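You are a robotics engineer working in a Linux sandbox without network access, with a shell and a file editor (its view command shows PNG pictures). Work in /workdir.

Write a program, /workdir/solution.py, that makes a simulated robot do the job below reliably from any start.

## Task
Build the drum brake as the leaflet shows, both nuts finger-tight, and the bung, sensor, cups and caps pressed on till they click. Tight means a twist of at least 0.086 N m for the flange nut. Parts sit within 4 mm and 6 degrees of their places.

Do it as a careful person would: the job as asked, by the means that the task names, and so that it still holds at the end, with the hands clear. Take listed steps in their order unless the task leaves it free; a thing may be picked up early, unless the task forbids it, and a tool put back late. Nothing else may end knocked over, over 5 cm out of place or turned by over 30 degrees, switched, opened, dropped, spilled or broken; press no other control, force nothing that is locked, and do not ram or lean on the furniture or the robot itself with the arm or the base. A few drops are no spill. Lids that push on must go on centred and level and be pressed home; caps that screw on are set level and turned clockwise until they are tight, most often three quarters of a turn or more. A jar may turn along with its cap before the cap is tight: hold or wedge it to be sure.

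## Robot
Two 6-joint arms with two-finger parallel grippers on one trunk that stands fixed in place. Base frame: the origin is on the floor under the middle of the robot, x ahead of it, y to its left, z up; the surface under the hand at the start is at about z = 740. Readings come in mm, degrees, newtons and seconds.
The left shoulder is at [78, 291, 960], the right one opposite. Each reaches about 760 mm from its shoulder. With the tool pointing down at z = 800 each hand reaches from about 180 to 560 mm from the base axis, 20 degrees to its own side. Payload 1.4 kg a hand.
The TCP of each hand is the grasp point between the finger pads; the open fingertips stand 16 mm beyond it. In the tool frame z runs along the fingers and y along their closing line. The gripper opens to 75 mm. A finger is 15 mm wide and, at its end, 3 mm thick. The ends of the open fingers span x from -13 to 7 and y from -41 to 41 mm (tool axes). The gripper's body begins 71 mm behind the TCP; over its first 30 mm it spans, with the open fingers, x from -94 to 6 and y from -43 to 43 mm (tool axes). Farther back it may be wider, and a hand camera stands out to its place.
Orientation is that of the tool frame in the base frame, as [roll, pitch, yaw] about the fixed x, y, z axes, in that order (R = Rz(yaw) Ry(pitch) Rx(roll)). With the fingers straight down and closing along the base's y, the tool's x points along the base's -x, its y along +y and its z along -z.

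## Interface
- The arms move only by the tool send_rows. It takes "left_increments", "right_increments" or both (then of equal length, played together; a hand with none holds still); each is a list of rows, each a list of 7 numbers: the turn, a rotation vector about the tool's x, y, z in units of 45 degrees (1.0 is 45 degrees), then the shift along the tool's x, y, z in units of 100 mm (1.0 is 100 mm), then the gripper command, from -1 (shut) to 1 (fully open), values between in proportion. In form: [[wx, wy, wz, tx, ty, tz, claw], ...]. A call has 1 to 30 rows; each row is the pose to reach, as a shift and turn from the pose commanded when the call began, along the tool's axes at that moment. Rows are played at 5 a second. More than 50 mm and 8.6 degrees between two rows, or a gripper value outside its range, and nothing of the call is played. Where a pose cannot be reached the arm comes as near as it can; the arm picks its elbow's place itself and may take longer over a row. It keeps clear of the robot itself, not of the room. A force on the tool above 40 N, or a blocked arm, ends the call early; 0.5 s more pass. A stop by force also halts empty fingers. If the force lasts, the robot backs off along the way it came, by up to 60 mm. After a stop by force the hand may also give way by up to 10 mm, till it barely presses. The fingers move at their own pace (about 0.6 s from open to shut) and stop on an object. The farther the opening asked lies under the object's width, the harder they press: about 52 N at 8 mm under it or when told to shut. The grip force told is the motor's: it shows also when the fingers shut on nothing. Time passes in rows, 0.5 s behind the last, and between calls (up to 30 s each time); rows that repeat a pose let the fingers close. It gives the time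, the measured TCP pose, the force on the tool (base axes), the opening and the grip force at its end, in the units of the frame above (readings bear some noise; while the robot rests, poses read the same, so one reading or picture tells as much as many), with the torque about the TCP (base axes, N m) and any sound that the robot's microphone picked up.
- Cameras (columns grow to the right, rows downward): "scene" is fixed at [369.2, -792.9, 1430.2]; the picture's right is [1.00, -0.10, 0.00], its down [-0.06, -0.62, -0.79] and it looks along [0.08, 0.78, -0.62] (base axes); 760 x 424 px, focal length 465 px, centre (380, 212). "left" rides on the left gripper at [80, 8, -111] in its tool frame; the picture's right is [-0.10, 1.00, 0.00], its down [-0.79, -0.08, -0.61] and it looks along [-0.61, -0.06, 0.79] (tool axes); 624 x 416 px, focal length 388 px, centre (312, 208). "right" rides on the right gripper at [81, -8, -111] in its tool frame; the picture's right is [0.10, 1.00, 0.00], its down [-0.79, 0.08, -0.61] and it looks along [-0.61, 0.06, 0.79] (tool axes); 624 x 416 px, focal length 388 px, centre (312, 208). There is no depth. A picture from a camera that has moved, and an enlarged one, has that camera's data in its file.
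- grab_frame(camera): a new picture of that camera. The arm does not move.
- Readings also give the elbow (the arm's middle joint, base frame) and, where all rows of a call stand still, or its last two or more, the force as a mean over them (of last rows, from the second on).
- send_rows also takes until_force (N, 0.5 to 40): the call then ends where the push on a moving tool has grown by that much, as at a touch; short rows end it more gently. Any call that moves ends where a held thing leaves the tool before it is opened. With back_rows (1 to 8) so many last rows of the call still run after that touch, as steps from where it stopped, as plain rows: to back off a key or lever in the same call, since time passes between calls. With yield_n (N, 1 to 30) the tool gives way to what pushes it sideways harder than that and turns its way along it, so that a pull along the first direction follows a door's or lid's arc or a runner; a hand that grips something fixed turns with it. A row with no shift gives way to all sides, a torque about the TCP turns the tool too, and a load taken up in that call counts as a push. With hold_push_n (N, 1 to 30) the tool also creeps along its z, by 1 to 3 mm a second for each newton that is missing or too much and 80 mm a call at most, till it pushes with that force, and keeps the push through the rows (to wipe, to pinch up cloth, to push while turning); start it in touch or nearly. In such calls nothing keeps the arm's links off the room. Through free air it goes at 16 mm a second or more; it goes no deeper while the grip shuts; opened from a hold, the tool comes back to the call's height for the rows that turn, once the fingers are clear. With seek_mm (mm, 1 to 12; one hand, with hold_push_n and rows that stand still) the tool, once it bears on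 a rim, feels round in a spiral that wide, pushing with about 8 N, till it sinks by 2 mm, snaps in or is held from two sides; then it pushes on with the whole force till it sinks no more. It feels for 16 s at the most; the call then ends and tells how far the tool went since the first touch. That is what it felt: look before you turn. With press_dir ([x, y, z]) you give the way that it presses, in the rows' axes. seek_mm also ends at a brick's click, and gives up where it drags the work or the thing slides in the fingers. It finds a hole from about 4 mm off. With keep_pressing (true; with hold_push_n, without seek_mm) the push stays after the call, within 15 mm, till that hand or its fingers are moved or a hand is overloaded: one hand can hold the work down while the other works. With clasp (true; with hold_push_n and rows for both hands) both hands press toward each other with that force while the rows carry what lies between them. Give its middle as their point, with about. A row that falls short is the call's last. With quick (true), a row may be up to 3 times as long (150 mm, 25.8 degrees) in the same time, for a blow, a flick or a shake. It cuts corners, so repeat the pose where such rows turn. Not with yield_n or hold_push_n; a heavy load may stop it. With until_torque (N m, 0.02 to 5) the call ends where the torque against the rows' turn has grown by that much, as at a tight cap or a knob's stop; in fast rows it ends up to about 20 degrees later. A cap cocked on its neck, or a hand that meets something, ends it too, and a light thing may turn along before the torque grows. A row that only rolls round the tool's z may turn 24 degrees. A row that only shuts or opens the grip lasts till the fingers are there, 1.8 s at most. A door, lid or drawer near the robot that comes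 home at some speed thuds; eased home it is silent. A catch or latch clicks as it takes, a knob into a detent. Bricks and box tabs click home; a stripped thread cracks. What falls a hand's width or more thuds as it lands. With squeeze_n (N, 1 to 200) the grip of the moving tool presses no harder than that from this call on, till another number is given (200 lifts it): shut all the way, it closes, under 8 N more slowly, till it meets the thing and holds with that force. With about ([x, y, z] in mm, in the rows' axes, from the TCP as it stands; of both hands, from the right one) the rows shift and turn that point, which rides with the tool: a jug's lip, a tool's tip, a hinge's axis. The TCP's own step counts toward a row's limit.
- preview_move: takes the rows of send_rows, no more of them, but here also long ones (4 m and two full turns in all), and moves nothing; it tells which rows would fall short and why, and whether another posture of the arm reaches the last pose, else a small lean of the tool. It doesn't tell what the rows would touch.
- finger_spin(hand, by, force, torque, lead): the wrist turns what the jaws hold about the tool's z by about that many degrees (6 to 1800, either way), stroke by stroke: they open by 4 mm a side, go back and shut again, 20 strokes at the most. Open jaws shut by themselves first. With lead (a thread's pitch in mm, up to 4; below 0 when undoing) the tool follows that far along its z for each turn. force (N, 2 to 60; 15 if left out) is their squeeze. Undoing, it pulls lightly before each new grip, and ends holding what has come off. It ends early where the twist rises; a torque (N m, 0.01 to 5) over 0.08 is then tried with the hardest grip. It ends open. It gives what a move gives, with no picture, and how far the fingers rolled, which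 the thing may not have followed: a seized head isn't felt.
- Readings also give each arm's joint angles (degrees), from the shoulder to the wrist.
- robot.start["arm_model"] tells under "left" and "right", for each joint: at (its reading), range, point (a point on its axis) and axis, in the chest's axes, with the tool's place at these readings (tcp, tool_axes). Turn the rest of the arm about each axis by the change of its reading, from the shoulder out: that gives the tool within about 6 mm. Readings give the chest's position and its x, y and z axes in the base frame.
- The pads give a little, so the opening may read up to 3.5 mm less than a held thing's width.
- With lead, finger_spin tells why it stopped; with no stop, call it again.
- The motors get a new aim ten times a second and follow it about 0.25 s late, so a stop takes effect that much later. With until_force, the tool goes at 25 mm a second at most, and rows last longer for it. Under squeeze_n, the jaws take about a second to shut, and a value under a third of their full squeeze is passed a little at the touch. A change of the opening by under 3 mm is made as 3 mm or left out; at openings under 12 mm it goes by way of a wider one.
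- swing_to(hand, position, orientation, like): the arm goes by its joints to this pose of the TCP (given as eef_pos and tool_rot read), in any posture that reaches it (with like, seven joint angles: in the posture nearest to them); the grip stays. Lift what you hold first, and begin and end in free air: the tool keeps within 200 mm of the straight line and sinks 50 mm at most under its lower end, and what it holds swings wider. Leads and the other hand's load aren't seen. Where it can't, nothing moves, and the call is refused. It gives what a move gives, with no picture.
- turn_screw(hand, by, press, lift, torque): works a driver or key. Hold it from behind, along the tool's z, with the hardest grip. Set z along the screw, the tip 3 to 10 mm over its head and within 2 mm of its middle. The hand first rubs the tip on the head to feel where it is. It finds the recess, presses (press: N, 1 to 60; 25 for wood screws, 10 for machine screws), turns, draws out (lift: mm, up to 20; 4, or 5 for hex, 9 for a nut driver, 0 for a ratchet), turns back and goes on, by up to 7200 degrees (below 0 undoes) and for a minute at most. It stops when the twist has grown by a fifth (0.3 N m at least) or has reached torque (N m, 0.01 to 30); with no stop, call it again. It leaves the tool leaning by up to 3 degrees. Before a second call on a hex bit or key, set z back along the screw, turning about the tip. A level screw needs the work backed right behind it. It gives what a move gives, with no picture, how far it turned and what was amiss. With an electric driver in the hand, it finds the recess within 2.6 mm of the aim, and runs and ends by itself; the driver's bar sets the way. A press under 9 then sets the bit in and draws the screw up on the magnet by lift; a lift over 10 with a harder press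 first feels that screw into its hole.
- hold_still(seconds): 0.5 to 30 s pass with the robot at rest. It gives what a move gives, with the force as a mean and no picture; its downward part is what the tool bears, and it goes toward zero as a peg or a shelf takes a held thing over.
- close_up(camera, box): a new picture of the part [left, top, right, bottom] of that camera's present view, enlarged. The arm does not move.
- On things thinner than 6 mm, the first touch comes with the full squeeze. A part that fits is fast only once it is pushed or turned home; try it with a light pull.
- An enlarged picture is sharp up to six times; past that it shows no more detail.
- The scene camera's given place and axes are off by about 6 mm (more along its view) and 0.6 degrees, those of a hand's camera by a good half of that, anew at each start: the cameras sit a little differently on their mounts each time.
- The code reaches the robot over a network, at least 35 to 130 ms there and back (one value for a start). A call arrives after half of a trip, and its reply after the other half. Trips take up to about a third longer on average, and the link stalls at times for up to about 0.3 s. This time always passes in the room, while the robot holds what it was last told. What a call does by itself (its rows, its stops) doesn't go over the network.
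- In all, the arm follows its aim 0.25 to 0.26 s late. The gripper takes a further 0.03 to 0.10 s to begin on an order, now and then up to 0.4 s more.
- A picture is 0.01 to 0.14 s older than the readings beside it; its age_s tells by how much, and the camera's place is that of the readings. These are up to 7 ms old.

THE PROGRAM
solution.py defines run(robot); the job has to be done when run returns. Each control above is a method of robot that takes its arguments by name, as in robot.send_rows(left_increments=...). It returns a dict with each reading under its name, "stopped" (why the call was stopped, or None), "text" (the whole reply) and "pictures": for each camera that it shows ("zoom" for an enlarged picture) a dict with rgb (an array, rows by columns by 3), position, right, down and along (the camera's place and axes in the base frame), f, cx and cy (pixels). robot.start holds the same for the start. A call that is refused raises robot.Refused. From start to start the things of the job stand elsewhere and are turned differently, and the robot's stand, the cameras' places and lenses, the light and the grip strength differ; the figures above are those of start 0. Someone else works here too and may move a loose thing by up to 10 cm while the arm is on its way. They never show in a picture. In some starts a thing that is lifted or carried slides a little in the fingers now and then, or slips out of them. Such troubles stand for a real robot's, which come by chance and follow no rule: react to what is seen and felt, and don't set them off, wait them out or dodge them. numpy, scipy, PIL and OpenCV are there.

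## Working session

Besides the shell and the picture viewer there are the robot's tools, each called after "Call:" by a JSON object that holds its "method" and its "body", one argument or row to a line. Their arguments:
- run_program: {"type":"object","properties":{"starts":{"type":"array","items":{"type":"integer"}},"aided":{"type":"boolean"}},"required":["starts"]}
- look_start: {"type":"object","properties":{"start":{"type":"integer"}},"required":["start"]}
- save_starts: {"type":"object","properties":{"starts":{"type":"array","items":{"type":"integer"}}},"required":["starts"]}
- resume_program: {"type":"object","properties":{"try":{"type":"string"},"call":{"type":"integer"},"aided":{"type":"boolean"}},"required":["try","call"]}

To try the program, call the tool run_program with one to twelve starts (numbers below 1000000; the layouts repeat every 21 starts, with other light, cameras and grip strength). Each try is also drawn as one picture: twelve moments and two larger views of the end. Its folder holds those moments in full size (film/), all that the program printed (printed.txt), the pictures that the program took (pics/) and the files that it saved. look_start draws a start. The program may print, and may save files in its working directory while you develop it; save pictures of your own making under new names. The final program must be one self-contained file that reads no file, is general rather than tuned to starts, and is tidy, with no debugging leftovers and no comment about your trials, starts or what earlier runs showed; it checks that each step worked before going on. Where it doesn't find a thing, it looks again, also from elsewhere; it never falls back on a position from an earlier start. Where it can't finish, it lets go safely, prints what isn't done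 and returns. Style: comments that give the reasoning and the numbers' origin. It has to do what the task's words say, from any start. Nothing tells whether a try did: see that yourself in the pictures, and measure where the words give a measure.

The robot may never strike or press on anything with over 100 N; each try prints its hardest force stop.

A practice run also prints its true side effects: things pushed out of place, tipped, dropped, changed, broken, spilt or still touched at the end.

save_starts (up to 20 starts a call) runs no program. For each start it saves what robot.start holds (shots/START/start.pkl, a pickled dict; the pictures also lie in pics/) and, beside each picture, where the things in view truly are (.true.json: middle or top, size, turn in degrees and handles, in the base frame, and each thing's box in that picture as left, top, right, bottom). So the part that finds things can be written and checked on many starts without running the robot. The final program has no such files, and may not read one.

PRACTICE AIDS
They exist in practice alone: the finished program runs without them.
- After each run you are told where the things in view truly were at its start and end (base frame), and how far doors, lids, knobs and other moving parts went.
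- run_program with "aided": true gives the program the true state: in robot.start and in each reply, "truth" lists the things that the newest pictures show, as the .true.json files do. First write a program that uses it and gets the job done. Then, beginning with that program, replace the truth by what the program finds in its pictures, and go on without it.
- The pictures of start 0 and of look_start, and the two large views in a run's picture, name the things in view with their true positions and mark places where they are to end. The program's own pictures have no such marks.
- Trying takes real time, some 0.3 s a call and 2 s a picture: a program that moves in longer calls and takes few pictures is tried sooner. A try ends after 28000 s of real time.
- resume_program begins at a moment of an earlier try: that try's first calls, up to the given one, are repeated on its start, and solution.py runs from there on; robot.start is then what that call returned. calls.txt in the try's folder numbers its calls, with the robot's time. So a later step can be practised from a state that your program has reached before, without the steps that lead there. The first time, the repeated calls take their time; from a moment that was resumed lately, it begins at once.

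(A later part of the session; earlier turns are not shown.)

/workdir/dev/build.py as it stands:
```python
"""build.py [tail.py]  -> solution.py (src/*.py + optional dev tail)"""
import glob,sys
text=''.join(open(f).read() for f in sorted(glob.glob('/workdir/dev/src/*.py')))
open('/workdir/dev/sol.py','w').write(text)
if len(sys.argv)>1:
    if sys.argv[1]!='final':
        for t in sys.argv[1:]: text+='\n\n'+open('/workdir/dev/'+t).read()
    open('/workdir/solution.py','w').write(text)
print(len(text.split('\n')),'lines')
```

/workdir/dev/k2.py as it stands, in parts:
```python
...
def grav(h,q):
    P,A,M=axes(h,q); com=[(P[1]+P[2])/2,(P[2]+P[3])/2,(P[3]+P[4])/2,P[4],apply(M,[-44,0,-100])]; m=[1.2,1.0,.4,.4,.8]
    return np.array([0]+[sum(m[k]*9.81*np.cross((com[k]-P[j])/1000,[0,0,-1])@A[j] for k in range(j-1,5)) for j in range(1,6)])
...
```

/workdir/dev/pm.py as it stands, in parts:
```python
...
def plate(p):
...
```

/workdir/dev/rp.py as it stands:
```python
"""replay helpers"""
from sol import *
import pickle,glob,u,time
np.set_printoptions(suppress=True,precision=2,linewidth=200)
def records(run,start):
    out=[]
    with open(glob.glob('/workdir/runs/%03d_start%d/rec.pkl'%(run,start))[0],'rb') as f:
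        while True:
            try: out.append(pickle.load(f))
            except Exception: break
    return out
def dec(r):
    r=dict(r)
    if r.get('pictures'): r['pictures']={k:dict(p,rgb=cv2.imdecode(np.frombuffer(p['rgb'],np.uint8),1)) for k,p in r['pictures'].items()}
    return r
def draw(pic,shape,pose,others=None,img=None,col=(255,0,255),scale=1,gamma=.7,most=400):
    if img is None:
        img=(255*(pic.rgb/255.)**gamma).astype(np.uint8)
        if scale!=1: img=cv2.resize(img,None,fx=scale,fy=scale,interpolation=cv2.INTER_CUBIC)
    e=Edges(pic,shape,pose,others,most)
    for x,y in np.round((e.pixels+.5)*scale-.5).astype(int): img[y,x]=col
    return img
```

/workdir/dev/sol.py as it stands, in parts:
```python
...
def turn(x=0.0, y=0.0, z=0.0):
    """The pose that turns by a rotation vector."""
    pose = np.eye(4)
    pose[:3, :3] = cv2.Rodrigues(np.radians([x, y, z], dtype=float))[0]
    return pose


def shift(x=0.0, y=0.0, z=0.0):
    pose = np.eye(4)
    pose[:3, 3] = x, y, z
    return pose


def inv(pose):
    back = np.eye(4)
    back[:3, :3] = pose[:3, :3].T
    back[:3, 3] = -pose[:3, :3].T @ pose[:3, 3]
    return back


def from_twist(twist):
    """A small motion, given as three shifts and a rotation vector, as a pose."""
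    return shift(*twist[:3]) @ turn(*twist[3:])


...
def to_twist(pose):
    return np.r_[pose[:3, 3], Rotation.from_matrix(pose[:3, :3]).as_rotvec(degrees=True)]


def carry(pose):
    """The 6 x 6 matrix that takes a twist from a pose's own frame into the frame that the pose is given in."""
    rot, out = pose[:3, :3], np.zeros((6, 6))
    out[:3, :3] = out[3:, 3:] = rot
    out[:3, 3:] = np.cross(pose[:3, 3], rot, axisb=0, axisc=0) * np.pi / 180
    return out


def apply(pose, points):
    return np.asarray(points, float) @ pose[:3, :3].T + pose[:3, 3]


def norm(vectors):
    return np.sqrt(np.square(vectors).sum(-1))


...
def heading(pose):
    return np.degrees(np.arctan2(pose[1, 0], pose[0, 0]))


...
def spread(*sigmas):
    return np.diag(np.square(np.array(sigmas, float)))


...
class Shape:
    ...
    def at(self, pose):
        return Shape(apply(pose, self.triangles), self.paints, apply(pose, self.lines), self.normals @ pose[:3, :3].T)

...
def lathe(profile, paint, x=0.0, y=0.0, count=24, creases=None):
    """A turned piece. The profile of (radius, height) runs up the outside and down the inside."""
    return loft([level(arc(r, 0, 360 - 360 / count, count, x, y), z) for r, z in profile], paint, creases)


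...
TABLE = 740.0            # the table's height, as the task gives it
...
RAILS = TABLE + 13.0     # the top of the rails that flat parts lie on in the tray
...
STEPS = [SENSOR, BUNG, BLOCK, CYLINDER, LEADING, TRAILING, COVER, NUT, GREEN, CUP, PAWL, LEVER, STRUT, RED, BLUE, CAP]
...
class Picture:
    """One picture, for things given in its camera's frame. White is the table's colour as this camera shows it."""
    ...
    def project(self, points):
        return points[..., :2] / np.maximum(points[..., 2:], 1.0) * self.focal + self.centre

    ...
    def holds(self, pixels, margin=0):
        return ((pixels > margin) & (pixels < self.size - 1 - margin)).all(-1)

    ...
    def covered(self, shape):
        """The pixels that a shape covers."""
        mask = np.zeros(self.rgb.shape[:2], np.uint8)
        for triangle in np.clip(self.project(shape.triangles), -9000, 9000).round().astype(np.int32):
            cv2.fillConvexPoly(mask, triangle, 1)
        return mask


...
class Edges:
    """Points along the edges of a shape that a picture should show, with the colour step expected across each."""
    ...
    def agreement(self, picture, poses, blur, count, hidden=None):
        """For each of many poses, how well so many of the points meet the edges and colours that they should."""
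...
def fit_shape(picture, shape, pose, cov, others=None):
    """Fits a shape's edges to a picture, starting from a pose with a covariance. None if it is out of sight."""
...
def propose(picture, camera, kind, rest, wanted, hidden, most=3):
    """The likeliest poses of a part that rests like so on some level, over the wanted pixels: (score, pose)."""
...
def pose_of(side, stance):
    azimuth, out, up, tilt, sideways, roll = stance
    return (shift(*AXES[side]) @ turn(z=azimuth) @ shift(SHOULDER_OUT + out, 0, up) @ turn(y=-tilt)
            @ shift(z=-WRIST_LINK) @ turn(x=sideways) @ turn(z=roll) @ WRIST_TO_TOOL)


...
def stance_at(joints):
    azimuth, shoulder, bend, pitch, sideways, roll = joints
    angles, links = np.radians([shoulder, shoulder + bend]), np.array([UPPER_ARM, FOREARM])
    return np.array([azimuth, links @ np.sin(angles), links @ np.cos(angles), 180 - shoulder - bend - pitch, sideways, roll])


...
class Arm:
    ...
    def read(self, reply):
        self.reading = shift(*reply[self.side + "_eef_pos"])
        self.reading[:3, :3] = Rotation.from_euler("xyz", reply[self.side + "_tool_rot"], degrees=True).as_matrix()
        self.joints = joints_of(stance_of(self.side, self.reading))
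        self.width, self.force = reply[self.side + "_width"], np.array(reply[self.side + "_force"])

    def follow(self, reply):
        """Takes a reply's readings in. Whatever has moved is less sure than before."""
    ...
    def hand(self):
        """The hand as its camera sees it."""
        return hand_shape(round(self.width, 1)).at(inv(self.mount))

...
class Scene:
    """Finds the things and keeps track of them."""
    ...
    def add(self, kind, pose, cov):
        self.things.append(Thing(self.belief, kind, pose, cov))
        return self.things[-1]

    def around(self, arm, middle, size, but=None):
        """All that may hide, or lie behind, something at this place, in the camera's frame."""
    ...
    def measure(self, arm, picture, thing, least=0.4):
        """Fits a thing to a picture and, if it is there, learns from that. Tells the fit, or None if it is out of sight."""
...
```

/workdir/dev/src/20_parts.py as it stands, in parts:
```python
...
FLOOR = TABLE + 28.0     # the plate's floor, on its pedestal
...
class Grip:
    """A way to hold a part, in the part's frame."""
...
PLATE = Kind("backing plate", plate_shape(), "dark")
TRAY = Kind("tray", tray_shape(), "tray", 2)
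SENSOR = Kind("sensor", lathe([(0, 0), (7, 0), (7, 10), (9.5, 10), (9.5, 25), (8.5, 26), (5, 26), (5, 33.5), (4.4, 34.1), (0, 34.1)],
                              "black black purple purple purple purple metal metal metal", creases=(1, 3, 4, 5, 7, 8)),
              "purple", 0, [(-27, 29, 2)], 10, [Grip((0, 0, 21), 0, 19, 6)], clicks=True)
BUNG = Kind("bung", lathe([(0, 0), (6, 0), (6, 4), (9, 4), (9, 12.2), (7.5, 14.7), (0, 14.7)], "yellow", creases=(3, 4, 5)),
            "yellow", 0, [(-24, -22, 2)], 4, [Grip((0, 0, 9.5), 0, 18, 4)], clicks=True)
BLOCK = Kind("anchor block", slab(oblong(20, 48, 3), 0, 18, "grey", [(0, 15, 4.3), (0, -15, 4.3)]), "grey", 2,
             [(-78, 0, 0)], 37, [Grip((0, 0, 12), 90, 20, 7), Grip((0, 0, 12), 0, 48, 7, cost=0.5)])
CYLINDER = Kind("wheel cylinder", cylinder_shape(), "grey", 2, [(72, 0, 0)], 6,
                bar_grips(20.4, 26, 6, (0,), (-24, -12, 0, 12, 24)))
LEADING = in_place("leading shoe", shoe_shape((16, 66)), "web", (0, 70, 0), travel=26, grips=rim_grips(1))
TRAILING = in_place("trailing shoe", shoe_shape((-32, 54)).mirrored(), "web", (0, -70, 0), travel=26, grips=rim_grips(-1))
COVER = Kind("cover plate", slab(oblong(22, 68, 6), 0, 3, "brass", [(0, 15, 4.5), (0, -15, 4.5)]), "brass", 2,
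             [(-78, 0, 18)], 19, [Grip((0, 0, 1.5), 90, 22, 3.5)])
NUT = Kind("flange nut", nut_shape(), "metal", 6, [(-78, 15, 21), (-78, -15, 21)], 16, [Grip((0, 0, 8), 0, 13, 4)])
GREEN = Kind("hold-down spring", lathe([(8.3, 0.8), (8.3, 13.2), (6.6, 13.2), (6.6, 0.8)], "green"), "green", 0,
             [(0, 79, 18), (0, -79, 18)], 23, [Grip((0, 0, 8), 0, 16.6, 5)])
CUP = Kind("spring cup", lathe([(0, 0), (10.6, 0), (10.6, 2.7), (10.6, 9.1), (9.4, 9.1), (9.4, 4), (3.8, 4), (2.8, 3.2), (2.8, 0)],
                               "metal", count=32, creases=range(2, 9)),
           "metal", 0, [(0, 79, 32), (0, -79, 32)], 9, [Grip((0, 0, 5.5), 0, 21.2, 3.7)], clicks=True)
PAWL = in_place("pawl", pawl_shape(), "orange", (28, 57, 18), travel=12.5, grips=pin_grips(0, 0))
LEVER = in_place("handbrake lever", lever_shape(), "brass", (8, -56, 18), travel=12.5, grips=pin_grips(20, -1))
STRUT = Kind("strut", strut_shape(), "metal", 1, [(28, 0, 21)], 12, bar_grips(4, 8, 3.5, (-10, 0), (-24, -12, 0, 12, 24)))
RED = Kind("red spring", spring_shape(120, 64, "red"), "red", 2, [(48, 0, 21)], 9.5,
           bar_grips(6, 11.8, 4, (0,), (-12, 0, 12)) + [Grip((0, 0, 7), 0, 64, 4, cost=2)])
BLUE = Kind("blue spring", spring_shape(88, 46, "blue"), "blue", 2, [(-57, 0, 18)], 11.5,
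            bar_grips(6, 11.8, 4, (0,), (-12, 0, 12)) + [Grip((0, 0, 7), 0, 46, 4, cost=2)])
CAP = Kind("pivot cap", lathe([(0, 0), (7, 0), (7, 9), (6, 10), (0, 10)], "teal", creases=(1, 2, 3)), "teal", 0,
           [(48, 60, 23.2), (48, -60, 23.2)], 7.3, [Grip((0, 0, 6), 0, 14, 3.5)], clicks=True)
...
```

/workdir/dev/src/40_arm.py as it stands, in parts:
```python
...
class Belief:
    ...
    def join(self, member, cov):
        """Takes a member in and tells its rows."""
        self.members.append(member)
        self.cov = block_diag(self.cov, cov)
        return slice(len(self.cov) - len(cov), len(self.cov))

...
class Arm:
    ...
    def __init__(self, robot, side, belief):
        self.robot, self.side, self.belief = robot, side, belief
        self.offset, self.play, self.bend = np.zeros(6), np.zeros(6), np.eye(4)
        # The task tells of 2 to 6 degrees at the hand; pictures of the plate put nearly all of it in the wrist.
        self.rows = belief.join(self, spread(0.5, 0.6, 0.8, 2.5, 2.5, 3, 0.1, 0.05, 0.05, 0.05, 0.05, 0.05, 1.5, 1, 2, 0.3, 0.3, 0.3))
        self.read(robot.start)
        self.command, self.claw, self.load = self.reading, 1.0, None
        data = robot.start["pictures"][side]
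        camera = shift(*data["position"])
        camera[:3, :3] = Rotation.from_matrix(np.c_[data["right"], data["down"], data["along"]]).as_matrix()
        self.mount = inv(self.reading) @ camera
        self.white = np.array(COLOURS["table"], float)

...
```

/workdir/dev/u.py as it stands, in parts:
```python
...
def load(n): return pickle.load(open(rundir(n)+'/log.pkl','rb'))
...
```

View /workdir/v/a.png

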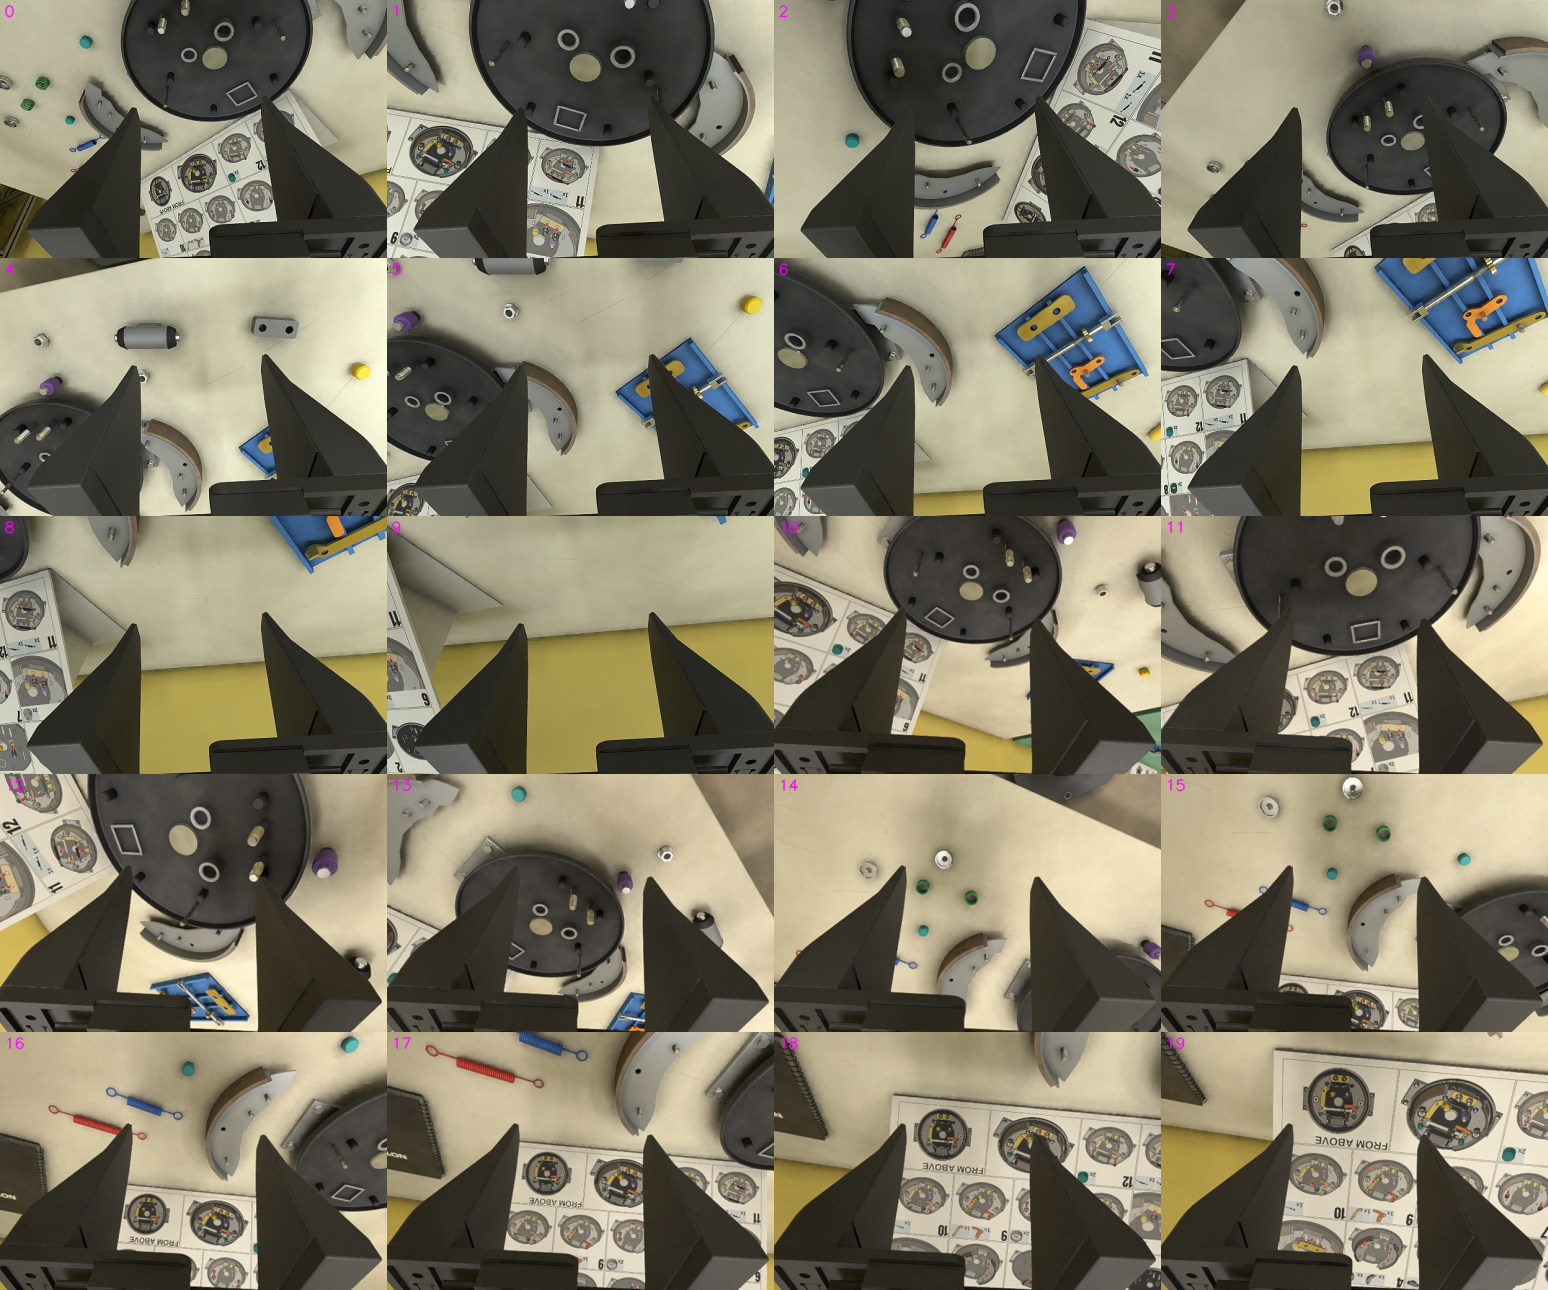

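```bash
cd /workdir/dev && python3 - <<'E'
p='src/20_parts.py'; s=open(p).read()
s=s.replace('''lathe([(0, 0), (6, 0), (6, 4), (9, 4), (9, 12.2), (7.5, 14.7), (0, 14.7)], "yellow", creases=(3, 4, 5)),
            "yellow", 0, [(-24, -22, 2)], 4, [Grip((0, 0, 9.5), 0, 18, 4)], clicks=True)''','''lathe([(0, 0), (6, 0), (6, 5.2), (9, 5.2), (9, 13.4), (7.5, 15.9), (0, 15.9)], "yellow", creases=(3, 4, 5)),
            "yellow", 0, [(-24, -22, 1)], 5.2, [Grip((0, 0, 10.7), 0, 18, 4)], clicks=True)''')
open(p,'w').write(s)
E
python3 build.py; cat > d1.py <<'E'
from rp import *
import sys
NAME={'wheel speed sensor':SENSOR,'yellow inspection bung':BUNG,'anchor block':BLOCK,'wheel cylinder':CYLINDER,'leading brake shoe':LEADING,'trailing brake shoe':TRAILING,'anchor cover plate':COVER,'flange nut':NUT,'green hold-down spring':GREEN,'spring cup':CUP,'adjuster pawl':PAWL,'handbrake lever':LEVER,'adjuster strut':STRUT,'red return spring':RED,'blue return spring':BLUE,'teal pivot cap':CAP,'ribbed parts rest':TRAY}
def truth(R):
    T={}
    for n,k,r in R:
        for t in r.get('truth') or []:
            if t['name'] in NAME: T[(t['name'],round(t['centre'][0]/3),round(t['centre'][1]/3))]=(NAME[t['name']],np.array(t['centre']),t['yaw'])
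    return list(T.values())
def centre(kind,pose): c=kind.shape.corners; return apply(pose,(c.min(0)+c.max(0))/2)
def walk(R):
    class Rb: start=dec(R[0][2])
    sc=Scene(Rb)
    for n,k,r in R[1:]:
        if n=='send_rows':
            arm=sc.arms['right_increments' in k]; arm.follow(r)
        else:
            arm=sc.arms[k['camera']=='right']; yield sc,arm,n,Picture(list(dec(r)['pictures'].values())[0],arm.white)
def find_plate(sc,arm,pic):
    hidden=pic.covered(arm.hand()); cam=arm.camera
    c=propose(pic,cam,PLATE,shift(z=FLOOR),hidden==0,hidden,1)
    place=c[0][1]; best=None
    qs=[]
    for yaw in range(0,360,20):
        f=fit_shape(pic,PLATE.shape,inv(cam)@shift(*place[:3,3])@turn(z=yaw),spread(4,4,8,2.5,2.5,8),arm.hand()); qs.append(f.quality)
        if best is None or f.quality>best.quality: best=f
    P=cam@best.pose
    sc.plate=sc.add(PLATE,shift(*P[:2,3],FLOOR)@turn(z=heading(P)),spread(20,20,.3,.05,.05,4))
    return c[0][0],np.sort(qs)[-3:],P[:3,3],heading(P)
if __name__=='__main__':
  for s in map(int,sys.argv[1:]):
    R=records(11,s); qs=[]; t0=time.time()
    for sc,arm,n,pic in walk(R):
        if n!='grab_frame': continue
        if sc.plate is None: print(s,find_plate(sc,arm,pic),time.time()-t0)
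        f=sc.measure(arm,pic,sc.plate); qs.append(f.quality if f else 0)
    print(np.array(qs),'\n  ',sc.plate.pose[:3,3],heading(sc.plate.pose),*[a.offset for a in sc.arms],*[to_twist(a.bend) for a in sc.arms],time.time()-t0)
E
python3 d1.py 0 1 2 3 4 5 6 7 8 9 10
```

```text
981 lines
0 (np.float64(0.4099155020636304), array([0.57, 0.6 , 0.78]), array([530.92,  44.52, 763.63]), np.float64(-3.1769113971499343)) 3.2085683345794678
[0.78 0.77 0.77 0.77 0.71 0.76 0.74 0.74 0.67 0.   0.78 0.78 0.75 0.73 0.68 0.71 0.7  0.66 0.   0.  ] 
   [543.31  35.09 768.05] -0.37216428882187585 [-0.06  0.53 -0.63 -1.99 -0.32  3.06] [-0.02  0.05 -0.08 -1.85 -0.86  0.19] [-0.18 -0.64 -4.55 -0.19 -0.55  0.01] [-0.28  0.36 -3.55  0.14 -0.66 -0.03] 5.290180921554565
1 (np.float64(0.5408347451064269), array([0.78, 0.78, 0.78]), array([539.59,  32.33, 770.18]), np.float64(-0.1920088265889265)) 3.3839731216430664
[0.78 0.75 0.76 0.78 0.75 0.77 0.75 0.7  0.62 0.   0.76 0.75 0.77 0.77 0.66 0.72 0.72 0.63 0.   0.  ] 
   [533.14  47.53 768.06] 0.8305143007092077 [ 0.93  0.94 -1.19  2.52  0.31  0.31] [ 0.71  0.4  -0.47 -0.81  0.52  0.5 ] [-0.67  0.02 -2.8  -0.14 -0.33 -0.  ] [-0.2   0.85 -3.13 -0.46 -0.52 -0.07] 5.578001260757446
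2 (np.float64(0.49060722176991095), array([0.52, 0.57, 0.78]), array([546.38,  25.34, 775.58]), np.float64(-2.1323494163507766)) 3.2604968547821045
[0.78 0.76 0.75 0.75 0.72 0.75 0.75 0.7  0.64 0.   0.78 0.77 0.78 0.76 0.67 0.71 0.71 0.67 0.   0.  ] 
   [529.32  47.27 768.05] 1.29344213008636 [ 1.72  1.3  -1.45  4.3  -1.22  2.19] [ 2.01 -0.05  0.41 -1.38 -2.41  0.83] [-0.69  0.23 -1.93 -0.16 -0.43 -0.04] [-0.65  0.52 -4.18  0.21 -0.81 -0.04] 5.374377489089966
3 (np.float64(0.2922346801231689), array([0.44, 0.44, 0.47]), array([544.47,  23.83, 772.92]), np.float64(-3.6349338130835176)) 3.2943787574768066
[0.76 0.74 0.72 0.65 0.68 0.69 0.75 0.69 0.6  0.   0.73 0.75 0.74 0.69 0.67 0.67 0.67 0.65 0.   0.  ] 
   [528.98  51.95 768.05] 1.165399184176234 [ 1.54  1.34 -1.42  4.05 -0.53 -4.39] [ 0.79  0.41 -0.27 -0.38  1.57 -0.34] [-0.72  1.02 -2.26 -0.09 -0.52 -0.03] [-0.63  0.42 -3.4  -0.12 -0.36 -0.03] 5.568915605545044
4 (np.float64(0.6366430838816233), array([0.54, 0.79, 0.79]), array([541.33,  28.98, 773.46]), np.float64(-3.89370336722176)) 3.538679838180542
[0.79 0.77 0.78 0.78 0.72 0.68 0.72 0.72 0.64 0.   0.76 0.75 0.77 0.73 0.69 0.66 0.65 0.64 0.   0.  ] 
   [535.5   50.2  768.03] 1.5145655516412937 [ 2.13  1.04 -0.81  2.03 -1.25  3.58] [ 1.36  0.01  0.19 -2.62 -0.4  -2.16] [-0.38  0.08 -3.27 -0.1  -0.19 -0.04] [-0.79  0.39 -4.71  0.08 -0.74 -0.  ] 6.042044401168823
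5 (np.float64(0.45167466687225305), array([0.76, 0.76, 0.76]), array([535.08,  31.57, 767.6 ]), np.float64(-0.5141670452306548)) 3.5712809562683105
[0.77 0.75 0.73 0.74 0.65 0.68 0.67 0.67 0.62 0.   0.79 0.77 0.78 0.77 0.63 0.71 0.69 0.65 0.   0.  ] 
   [527.68  35.4  768.06] -0.4855342119509864 [-0.85  0.52 -0.51  1.32  0.96  0.62] [-0.51  0.91 -0.79  2.67  0.08  2.3 ] [ 0.04 -0.06 -3.42 -0.2  -0.26 -0.  ] [-0.4   0.3  -2.57  0.1  -0.64 -0.05] 5.846916913986206
6 (np.float64(0.4334684381130338), array([0.54, 0.78, 0.78]), array([531.2 ,  36.07, 766.94]), np.float64(3.6733125775739586)) 3.170248508453369
[0.78 0.77 0.75 0.74 0.7  0.74 0.74 0.7  0.61 0.   0.78 0.78 0.79 0.76 0.74 0.72 0.71 0.7  0.22 0.  ] 
   [539.38  53.5  768.  ] 1.600976662667485 [ 0.72  0.7  -1.11  1.18  1.65 -3.35] [ 1.17  0.46 -0.49 -3.24  1.7   2.62] [-0.53 -0.2  -2.37 -0.25 -0.27  0.04] [-0.47  0.28 -4.72  0.25 -0.51 -0.04] 5.490895986557007
7 (np.float64(0.5819951313420348), array([0.61, 0.8 , 0.8 ]), array([540.79,  32.49, 769.11]), np.float64(-4.843841196173156)) 3.636831521987915
[0.8  0.78 0.76 0.76 0.7  0.74 0.72 0.71 0.65 0.   0.79 0.77 0.79 0.76 0.72 0.73 0.72 0.68 0.   0.  ] 
   [529.6   35.19 768.05] -0.2594936879959364 [ 0.04  0.54 -0.43  1.5  -0.36  4.95] [-0.21  0.48 -0.    1.18 -0.54  2.64] [-0.76 -0.59 -3.94 -0.05 -0.5  -0.01] [-0.6   0.55 -3.56  0.13 -0.68 -0.06] 5.849007844924927
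8 (np.float64(0.5447464109516166), array([0.78, 0.78, 0.78]), array([541.1 ,  35.98, 770.12]), np.float64(-1.6420687339147233)) 3.3128066062927246
[0.78 0.77 0.74 0.73 0.67 0.69 0.68 0.7  0.6  0.   0.79 0.79 0.79 0.78 0.72 0.71 0.71 0.66 0.   0.  ] 
   [528.13  34.84 768.08] -0.569579609671841 [-0.04  0.62 -0.22  1.19 -1.1   1.58] [-0.69  0.65  0.01  2.45 -0.25 -1.22] [-0.47 -0.29 -4.16 -0.13 -0.49  0.01] [-0.81  0.35 -3.65  0.01 -0.4  -0.01] 5.650274038314819
9 (np.float64(0.36836458430218877), array([0.59, 0.79, 0.79]), array([532.07,  47.19, 764.3 ]), np.float64(-0.38138065290258605)) 3.49338960647583
[0.8  0.77 0.77 0.77 0.75 0.77 0.75 0.73 0.62 0.   0.78 0.77 0.76 0.75 0.68 0.72 0.7  0.68 0.   0.  ] 
   [539.73  34.95 768.03] -0.42934045829843154 [ 0.06  0.43 -0.59 -1.33 -1.49  0.18] [ 0.1   0.43 -0.59 -0.54 -1.46  1.04] [ 0.01 -0.1  -3.39 -0.25 -0.42  0.  ] [ 0.06  0.56 -2.99  0.16 -0.49 -0.05] 5.637808561325073
10 (np.float64(0.42579488383634856), array([0.52, 0.54, 0.78]), array([541.47,  21.63, 775.57]), np.float64(2.042415787826733)) 3.2777750492095947
[0.79 0.76 0.74 0.7  0.64 0.7  0.74 0.68 0.63 0.   0.79 0.78 0.77 0.74 0.68 0.73 0.69 0.69 0.   0.  ] 
   [523.03  45.31 768.07] 0.44950485717220456 [-0.1   1.   -0.72  4.03  1.56 -1.54] [ 0.55  0.62 -0.23  2.07  0.22 -0.35] [-0.28  0.3  -2.79 -0.27 -0.42 -0.01] [-1.05  0.28 -2.53 -0.06 -0.33 -0.02] 5.403032302856445
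```

```bash
cd /workdir/dev && cat > d2.py <<'E'
from d1 import *
out=[]
for s in range(11):
    R=records(11,s); T=truth(R)
    for sc,arm,n,pic in walk(R):
        if n!='grab_frame': continue
        if sc.plate is None: find_plate(sc,arm,pic)
        f=sc.measure(arm,pic,sc.plate)
        if f and f.quality>.6:
            g=fit_shape(pic,PLATE.shape,f.pose,spread(1,1,1,.5,.5,.5),arm.hand())
            g=fit_shape(pic,PLATE.shape,g.pose,spread(1,1,1,.5,.5,.5),arm.hand())
            out.append(dict(s=s,side=arm.side,joints=arm.joints,mount=arm.mount,pose=g.pose,info=g.information,n=g.length,kind='plate',play=arm.play.copy()))
            if g.length>600:
              for k,c,yaw in T:
                if k in(LEADING,TRAILING,TRAY,RED,BLUE):
                    P=turn(z=yaw+90); P[:3,3]=c-centre(k,P); P[2,3]=TABLE
                    ref=[t for t in pickle.load(open('/tmp/plates.pkl','rb'))] if 0 else None
                    px=pic.project(apply(inv(arm.camera),c))
                    if not pic.holds(px,10): continue
                    if k is TRAY: P=P@turn(z=0)
                    h=fit_shape(pic,k.shape,inv(arm.camera)@P,spread(8,8,3,.3,.3,2),sc.around(arm,c,100))
                    if h and h.quality>.55 and h.length>400:
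                        rel=inv(g.pose)@h.pose; out.append(dict(s=s,kind=k.name,z=rel[2,3],sd=np.sqrt(np.linalg.inv(h.information+np.linalg.inv(spread(8,8,3,.3,.3,2)))[2,2]),q=h.quality))
pickle.dump(out,open('/tmp/d2.pkl','wb'))
for k in {o['kind'] for o in out}-{'plate'}:
    z=np.array([(o['z'],o['sd'],o['q']) for o in out if o['kind']==k]); print(k,len(z),np.median(z,0),z[:,0].std())
E
python3 d2.py; cat > d3.py <<'E'
from rp import *
from scipy.optimize import least_squares
import k2
D=[o for o in pickle.load(open('/tmp/d2.pkl','rb')) if o['kind']=='plate' and o['n']>500]
print(len(D))
for o in D:
    q=o['joints']+(0,0,13.76,-13.76,0,0); o['g']=k2.grav(o['side'],q)
    C=np.linalg.inv(o['info'])
    A=carry(inv(o['pose'])@inv(o['mount'])); C=C+A@spread(.5,.7,.5,.08,.08,.1)@A.T
    o['W']=np.linalg.cholesky(np.linalg.inv(C)).T
print(np.array([o['g'] for o in D[:10]]))
SG=np.array([.5,.6,.8,2.5,2.5,3]); 
def res(p,o,sh,loc):
    k=o['side']=='right'; off=loc[2+12*k:][:6]; b=loc[8+12*k:][:6]; m=np.array([1,-1,1,-1,1,-1]) if k else 1
    T=pose_of(o['side'],stance_at(o['joints']+off+sh[7:13]*o['g']+sh[13:19]*(np.array([-1,1,1,1,-1,-1]) if k else 1)))@from_twist(sh[1:7]*m+b)
    return o['W']@to_twist(inv(o['pose'])@inv(T@o['mount'])@shift(loc[0],loc[1],768+sh[0]))
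def solve(free):
    n=19+26*11; x=np.zeros(n); x[19::26]=533; x[20::26]=36
    pri=np.r_[np.array([5]+[4,4,4,1,1,1]+[0,.3,.3,1,1,1]+[.5]*6)*free+1e-5,np.tile(np.r_[100,100,np.tile(np.r_[SG,.5,.5,.7,.15,.15,.15],2)],11)]
    x0=x.copy()
    for it in range(4):
        H=np.diag(1/pri**2); g=-(x-x0)/pri**2; cost=0
        for o in D:
            ix=np.r_[0:19,19+26*o['s']:19+26*o['s']+26]; v=x[ix]; f=lambda v:res(None,o,v[:19],v[19:]); r=f(v)
            k=o['side']=='right'; J=np.zeros((6,45))
            for j in list(range(21))+list(range(21+12*k,33+12*k)):
                if pri[ix[j]]>1e-4: w=v.copy(); w[j]+=.01; J[:,j]=(f(w)-r)/.01
            H[np.ix_(ix,ix)]+=J.T@J; g[ix]-=J.T@r; cost+=r@r
        x+=np.linalg.solve(H,g)
    print('cost/n',cost/len(D)/6,'prior',(((x-x0)/pri)**2).sum()); print(' floor',x[0],'bend',x[1:7],'grav',x[7:13],'mean off',x[13:19]); print(' sd',np.sqrt(np.diag(np.linalg.inv(H)))[:19])
    L=x[19:].reshape(11,26); O=np.r_[L[:,2:14],L[:,14:]]; print(' off mean',O.mean(0),'sd',O.std(0)); print(L[:,:2].T)
solve(np.r_[0,[1]*6,[0]*12]); solve(np.r_[1,[1]*6,[0]*12]); solve(np.r_[0,[1]*6,[1]*12]); solve(np.r_[1,[1]*6,[1]*12])
E
python3 d3.py
```

```text
red spring 6 [-31.12   1.15   0.82] 1.2123181646464118
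blue spring 5 [-30.04   1.36   0.81] 1.8035973235875808
trailing shoe 88 [-27.53   0.98   0.73] 0.9984204955947158
leading shoe 88 [-27.26   1.03   0.73] 1.0868613224710533
169
[[ 0.   11.88  5.3   0.27  0.   -0.  ]
 [ 0.   11.84  5.58  0.39  0.01 -0.  ]
 [ 0.   12.3   5.5   0.31 -0.15  0.  ]
 [ 0.   10.68  5.18 -0.01 -0.    0.  ]
 [ 0.    9.31  4.7  -0.4  -0.    0.  ]
 [ 0.   10.08  5.04 -0.14 -0.    0.  ]
 [ 0.   10.81  5.32  0.12 -0.    0.  ]
 [ 0.   11.55  5.59  0.39 -0.    0.  ]
 [ 0.   11.42  5.56  0.4  -0.    0.  ]
 [ 0.   12.07  5.7   0.52 -0.01  0.  ]]
cost/n 2.796613109918502 prior 376.7209152416809
 floor 0.0 bend [ 2.48 -1.17 -8.02 -0.11 -0.5   0.04] grav [0. 0. 0. 0. 0. 0.] mean off [0. 0. 0. 0. 0. 0.]
 sd [0.   0.17 0.46 0.35 0.04 0.04 0.54 0.   0.   0.   0.   0.   0.   0.   0.   0.   0.   0.   0.  ]
 off mean [ 0.33  0.65  0.38 -0.13 -0.21  0.46  0.    0.15 -0.01 -0.09 -0.   -0.01] sd [0.55 1.1  1.67 2.51 1.15 2.34 0.49 0.28 0.38 0.14 0.17 0.02]
[[539.49 530.41 525.1  525.04 531.21 524.54 534.95 526.81 525.81 537.04 519.83]
 [ 37.72  42.25  38.8   46.07  40.01  38.34  43.08  36.44  37.83  37.56  43.05]]
cost/n 2.6989058784819786 prior 347.14816082564926
 floor 6.921619437283696 bend [ 2.21 -1.33 -9.17 -0.13 -0.46  0.03] grav [0. 0. 0. 0. 0. 0.] mean off [0. 0. 0. 0. 0. 0.]
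 sd [0.6  0.17 0.46 0.36 0.04 0.04 0.54 0.   0.   0.   0.   0.   0.   0.   0.   0.   0.   0.   0.  ]
 off mean [ 0.35  0.17 -0.03  0.7  -0.22  0.45  0.    0.15 -0.01 -0.09 -0.   -0.01] sd [0.55 1.08 1.62 2.47 1.15 2.34 0.5  0.28 0.37 0.14 0.18 0.02]
[[538.16 529.18 523.93 523.94 529.98 523.35 533.76 525.55 524.52 535.84 518.76]
 [ 37.77  42.3   38.98  45.93  40.01  38.47  43.21  36.62  37.87  37.79  42.92]]
cost/n 2.186138674197486 prior 371.1855691543923
 floor 0.0 bend [ 0.1  -0.74 -3.58  0.02 -0.56 -0.09] grav [ 0.    0.11 -0.13  0.81 -2.24  0.36] mean off [-0.28 -1.61  1.89 -0.12  0.14  0.04]
 sd [0.   0.2  0.51 0.5  0.04 0.05 0.63 0.   0.01 0.06 0.07 0.2  1.   0.11 0.2  0.34 0.37 0.36 0.46]
 off mean [ 0.37 -0.11  0.22 -0.14 -0.25  0.43  0.    0.19 -0.   -0.1  -0.   -0.01] sd [0.55 1.08 1.63 2.51 1.15 2.36 0.47 0.25 0.3  0.14 0.18 0.02]
[[539.08 529.61 524.63 524.54 530.66 523.79 534.68 526.33 525.13 536.33 519.26]
 [ 37.89  42.53  39.22  46.33  40.34  38.6   43.59  36.68  38.03  37.7   43.17]]
cost/n 2.081620026035683 prior 373.1324579680951
 floor 7.944756399991242 bend [-0.17 -0.76 -5.81  0.   -0.53 -0.12] grav [ 0.    0.14 -0.11  0.49 -2.47  0.34] mean off [-0.33 -2.4   1.39  0.32  0.13  0.04]
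 sd [0.77 0.21 0.51 0.55 0.04 0.05 0.63 0.   0.01 0.06 0.08 0.21 1.   0.11 0.21 0.34 0.37 0.36 0.46]
 off mean [ 0.38 -0.16  0.16  0.36 -0.25  0.42 -0.    0.17 -0.01 -0.1  -0.   -0.01] sd [0.55 1.05 1.56 2.45 1.15 2.35 0.49 0.26 0.32 0.15 0.18 0.02]
[[537.56 528.12 523.28 523.2  529.24 522.35 533.28 524.9  523.66 534.86 517.98]
 [ 37.93  42.48  39.23  46.13  40.24  38.67  43.55  36.79  38.06  37.84  43.06]]
```

```bash
cd /workdir/dev && python3 - <<'E'
p='src/40_arm.py'; s=open(p).read()
s=s.replace('''        self.rows = belief.join(self, spread(0.5, 0.6, 0.8, 2.5, 2.5, 3, 0.1, 0.05, 0.05, 0.05, 0.05, 0.05, 1.5, 1, 2, 0.3, 0.3, 0.3))''','''        self.rows = belief.join(self, block_diag(spread(0.4, 1.0, 1.4, 2.5, 2, 3), spread(0.1, *[0.05] * 5),
                                                 spread(2, 1.5, 5, 0.3, 0.6, 0.3)))''')
open(p,'w').write(s)
E
python3 build.py; cat > d4.py <<'E'
from d1 import *
def search(sc,arm,pic,kind,hidden,wanted):
    cam=arm.camera; out=[]
    rest=shift(z=RAILS if kind in(COVER,PAWL,LEVER,STRUT) else TABLE)
    for score,place in propose(pic,cam,kind,rest,wanted,hidden,3 if kind.paint in('metal','grey') or len(kind.seats)>1 else 2):
        c=centre(kind,place); others=sc.around(arm,c,100)
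        f=fit_shape(pic,kind.shape,inv(cam)@place,spread(2,2,1.5,.7,.7,3),others)
        if f is None: continue
        e=Edges(pic,kind.shape,f.pose,others)
        if len(e)<12: continue
        a=e.agreement(pic,f.pose[None],1.,200)[0]
        full=Edges(pic,kind.shape,f.pose) 
        out.append(dict(kind=kind.name,score=score,q=f.quality,a=a,n=f.length,c=centre(kind,cam@f.pose),yaw=heading(cam@f.pose),px=pic.project(f.pose[:3,3])))
    return out
if __name__=='__main__':
  for s in map(int,sys.argv[1:]):
    R=records(11,s); T=truth(R); C=[]; tm={}; i=0
    for sc,arm,n,pic in walk(R):
        if n!='grab_frame': continue
        if sc.plate is None: find_plate(sc,arm,pic)
        sc.measure(arm,pic,sc.plate); i+=1
        if (i-1)%10<3: continue
        hidden=cv2.dilate(pic.covered(arm.hand()),np.ones((5,5),np.uint8))
        wanted=(hidden|pic.covered(PLATE.shape.at(inv(arm.camera)@sc.plate.pose)))==0
        for k in STEPS+[TRAY]:
            t0=time.time(); c=search(sc,arm,pic,k,hidden,wanted); tm[k.name]=tm.get(k.name,0)+time.time()-t0
            for x in c:
                x['i']=i-1; d=[np.linalg.norm(x['c'][:2]-t[1][:2]) for t in T if t[0] is k]; x['d']=min(d) if d else -1
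            C+=c
    pickle.dump((C,[(t[0].name,)+t[1:] for t in T]),open('/tmp/d4_%d.pkl'%s,'wb')); print(s,len(T),{k:round(v,1) for k,v in tm.items()},sum(tm.values()))
E
python3 d4.py 9; python3 - <<'E'
import pickle,numpy as np
C,T=pickle.load(open('/tmp/d4_9.pkl','rb'))
for k in dict.fromkeys(c['kind'] for c in C):
    cs=sorted([c for c in C if c['kind']==k],key=lambda c:-c['a'])
    print(k,' | '.join('%s%d s%.2f a%.2f q%.2f d%.0f'%('*' if 0<=c['d']<12 else '',c['i'],c['score'],c['a'],c['q'],c['d']) for c in cs[:7]))
E
```

```text
982 lines
9 16 {'sensor': 0.6, 'bung': 0.6, 'anchor block': 15.7, 'wheel cylinder': 23.2, 'leading shoe': 124.3, 'trailing shoe': 120.3, 'cover plate': 0.8, 'flange nut': 3.9, 'hold-down spring': 0.4, 'spring cup': 1.9, 'pawl': 1.0, 'handbrake lever': 1.3, 'strut': 35.6, 'red spring': 0.5, 'blue spring': 2.0, 'pivot cap': 0.9, 'tray': 3.7} 336.6369366645813
sensor 14 s0.58 a0.72 q0.75 d-1 | 13 s0.55 a0.60 q0.79 d-1 | 5 s0.54 a0.59 q0.73 d-1 | 13 s0.21 a0.59 q0.77 d-1 | 14 s0.22 a0.58 q0.61 d-1 | 4 s0.53 a0.57 q0.67 d-1 | 3 s0.45 a0.51 q0.73 d-1
anchor block *4 s0.66 a0.84 q0.79 d8 | 13 s0.56 a0.54 q0.44 d132 | 17 s0.57 a0.52 q0.47 d454 | 18 s0.53 a0.52 q0.57 d521 | 7 s0.52 a0.51 q0.64 d517 | 19 s0.49 a0.50 q0.49 d515 | 16 s0.63 a0.49 q0.52 d760
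wheel cylinder *5 s0.47 a0.88 q0.83 d7 | *13 s0.62 a0.78 q0.78 d6 | *4 s0.75 a0.77 q0.79 d8 | 6 s0.40 a0.41 q0.68 d523 | 6 s0.47 a0.38 q0.63 d528 | 18 s0.45 a0.37 q0.48 d595 | 16 s0.48 a0.36 q0.55 d596
leading shoe *7 s0.53 a0.75 q0.82 d9 | *3 s0.44 a0.74 q0.76 d9 | *6 s0.67 a0.73 q0.78 d8 | *4 s0.49 a0.69 q0.79 d9 | *5 s0.63 a0.65 q0.76 d9 | 17 s0.48 a0.57 q0.60 d361 | 4 s0.44 a0.55 q0.63 d41
trailing shoe *17 s0.45 a0.71 q0.74 d6 | *16 s0.62 a0.69 q0.72 d6 | *15 s0.65 a0.69 q0.74 d6 | 7 s0.49 a0.62 q0.64 d352 | 7 s0.51 a0.62 q0.66 d347 | 4 s0.45 a0.61 q0.71 d352 | 4 s0.48 a0.59 q0.73 d348
flange nut 3 s0.66 a0.71 q0.83 d134 | 14 s0.63 a0.62 q0.72 d449 | 13 s0.53 a0.62 q0.82 d134 | 14 s0.63 a0.62 q0.73 d386 | 15 s0.60 a0.60 q0.71 d386 | 15 s0.58 a0.57 q0.54 d438 | 15 s0.59 a0.56 q0.70 d449
spring cup *14 s0.63 a0.65 q0.75 d6 | 8 s0.53 a0.60 q0.77 d435 | *15 s0.57 a0.57 q0.73 d6 | *3 s0.54 a0.57 q0.77 d3 | *15 s0.54 a0.57 q0.77 d4 | 17 s0.54 a0.57 q0.65 d427 | 14 s0.57 a0.56 q0.46 d51
strut *7 s0.50 a0.58 q0.75 d9 | 8 s0.39 a0.57 q0.66 d100 | 7 s0.48 a0.56 q0.55 d104 | 7 s0.53 a0.51 q0.60 d100 | *6 s0.49 a0.49 q0.69 d10 | 13 s0.44 a0.42 q0.48 d173 | 17 s0.45 a0.38 q0.55 d600
bung 5 s0.80 a0.86 q0.82 d-1 | 4 s0.78 a0.82 q0.83 d-1 | 4 s0.32 a0.80 q0.83 d-1 | 7 s0.28 a0.47 q0.69 d-1 | 6 s0.35 a0.35 q0.58 d-1 | 7 s0.27 a0.28 q0.48 d-1 | 6 s0.26 a0.28 q0.52 d-1
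blue spring *17 s0.46 a0.63 q0.76 d5 | *16 s0.52 a0.62 q0.81 d5 | *15 s0.30 a0.54 q0.83 d6 | 4 s0.28 a0.43 q0.54 d612 | 7 s0.38 a0.34 q0.36 d673 | 7 s0.42 a0.34 q0.56 d650 | 8 s0.32 a0.34 q0.44 d672
pivot cap 14 s0.75 a0.78 q0.76 d175 | 15 s0.73 a0.76 q0.78 d175 | 15 s0.23 a0.75 q0.75 d174 | 14 s0.24 a0.73 q0.67 d173 | 16 s0.71 a0.71 q0.79 d174 | *16 s0.66 a0.69 q0.80 d6 | *15 s0.65 a0.68 q0.81 d6
cover plate 8 s0.54 a0.48 q0.52 d150 | *6 s0.45 a0.47 q0.71 d9 | 8 s0.32 a0.44 q0.50 d149 | 6 s0.44 a0.39 q0.56 d154 | 7 s0.41 a0.36 q0.51 d151 | 7 s0.43 a0.36 q0.50 d150 | 5 s0.20 a0.15 q0.50 d37
handbrake lever *6 s0.41 a0.51 q0.62 d11 | *8 s0.44 a0.49 q0.66 d10 | *7 s0.51 a0.49 q0.64 d9 | *7 s0.51 a0.37 q0.41 d10 | 8 s0.32 a0.36 q0.57 d15 | 6 s0.34 a0.23 q0.36 d21 | 5 s0.30 a0.15 q0.40 d161
tray 7 s0.39 a0.59 q0.75 d-1 | 6 s0.45 a0.57 q0.76 d-1 | 7 s0.44 a0.43 q0.60 d-1 | 6 s0.36 a0.37 q0.58 d-1 | 5 s0.23 a0.31 q0.42 d-1
pawl *7 s0.45 a0.52 q0.74 d10 | *6 s0.41 a0.50 q0.72 d11 | 8 s0.30 a0.34 q0.41 d29 | 7 s0.27 a0.21 q0.39 d25 | 6 s0.36 a0.20 q0.40 d27 | 8 s0.30 a0.19 q0.33 d28
hold-down spring *15 s0.61 a0.66 q0.73 d6 | *14 s0.60 a0.64 q0.73 d6 | *14 s0.62 a0.62 q0.71 d5 | *15 s0.62 a0.59 q0.69 d5
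red spring *17 s0.56 a0.67 q0.81 d5 | *16 s0.50 a0.65 q0.84 d5 | 17 s0.21 a0.21 q0.39 d29 | 16 s0.22 a0.12 q0.35 d32
```

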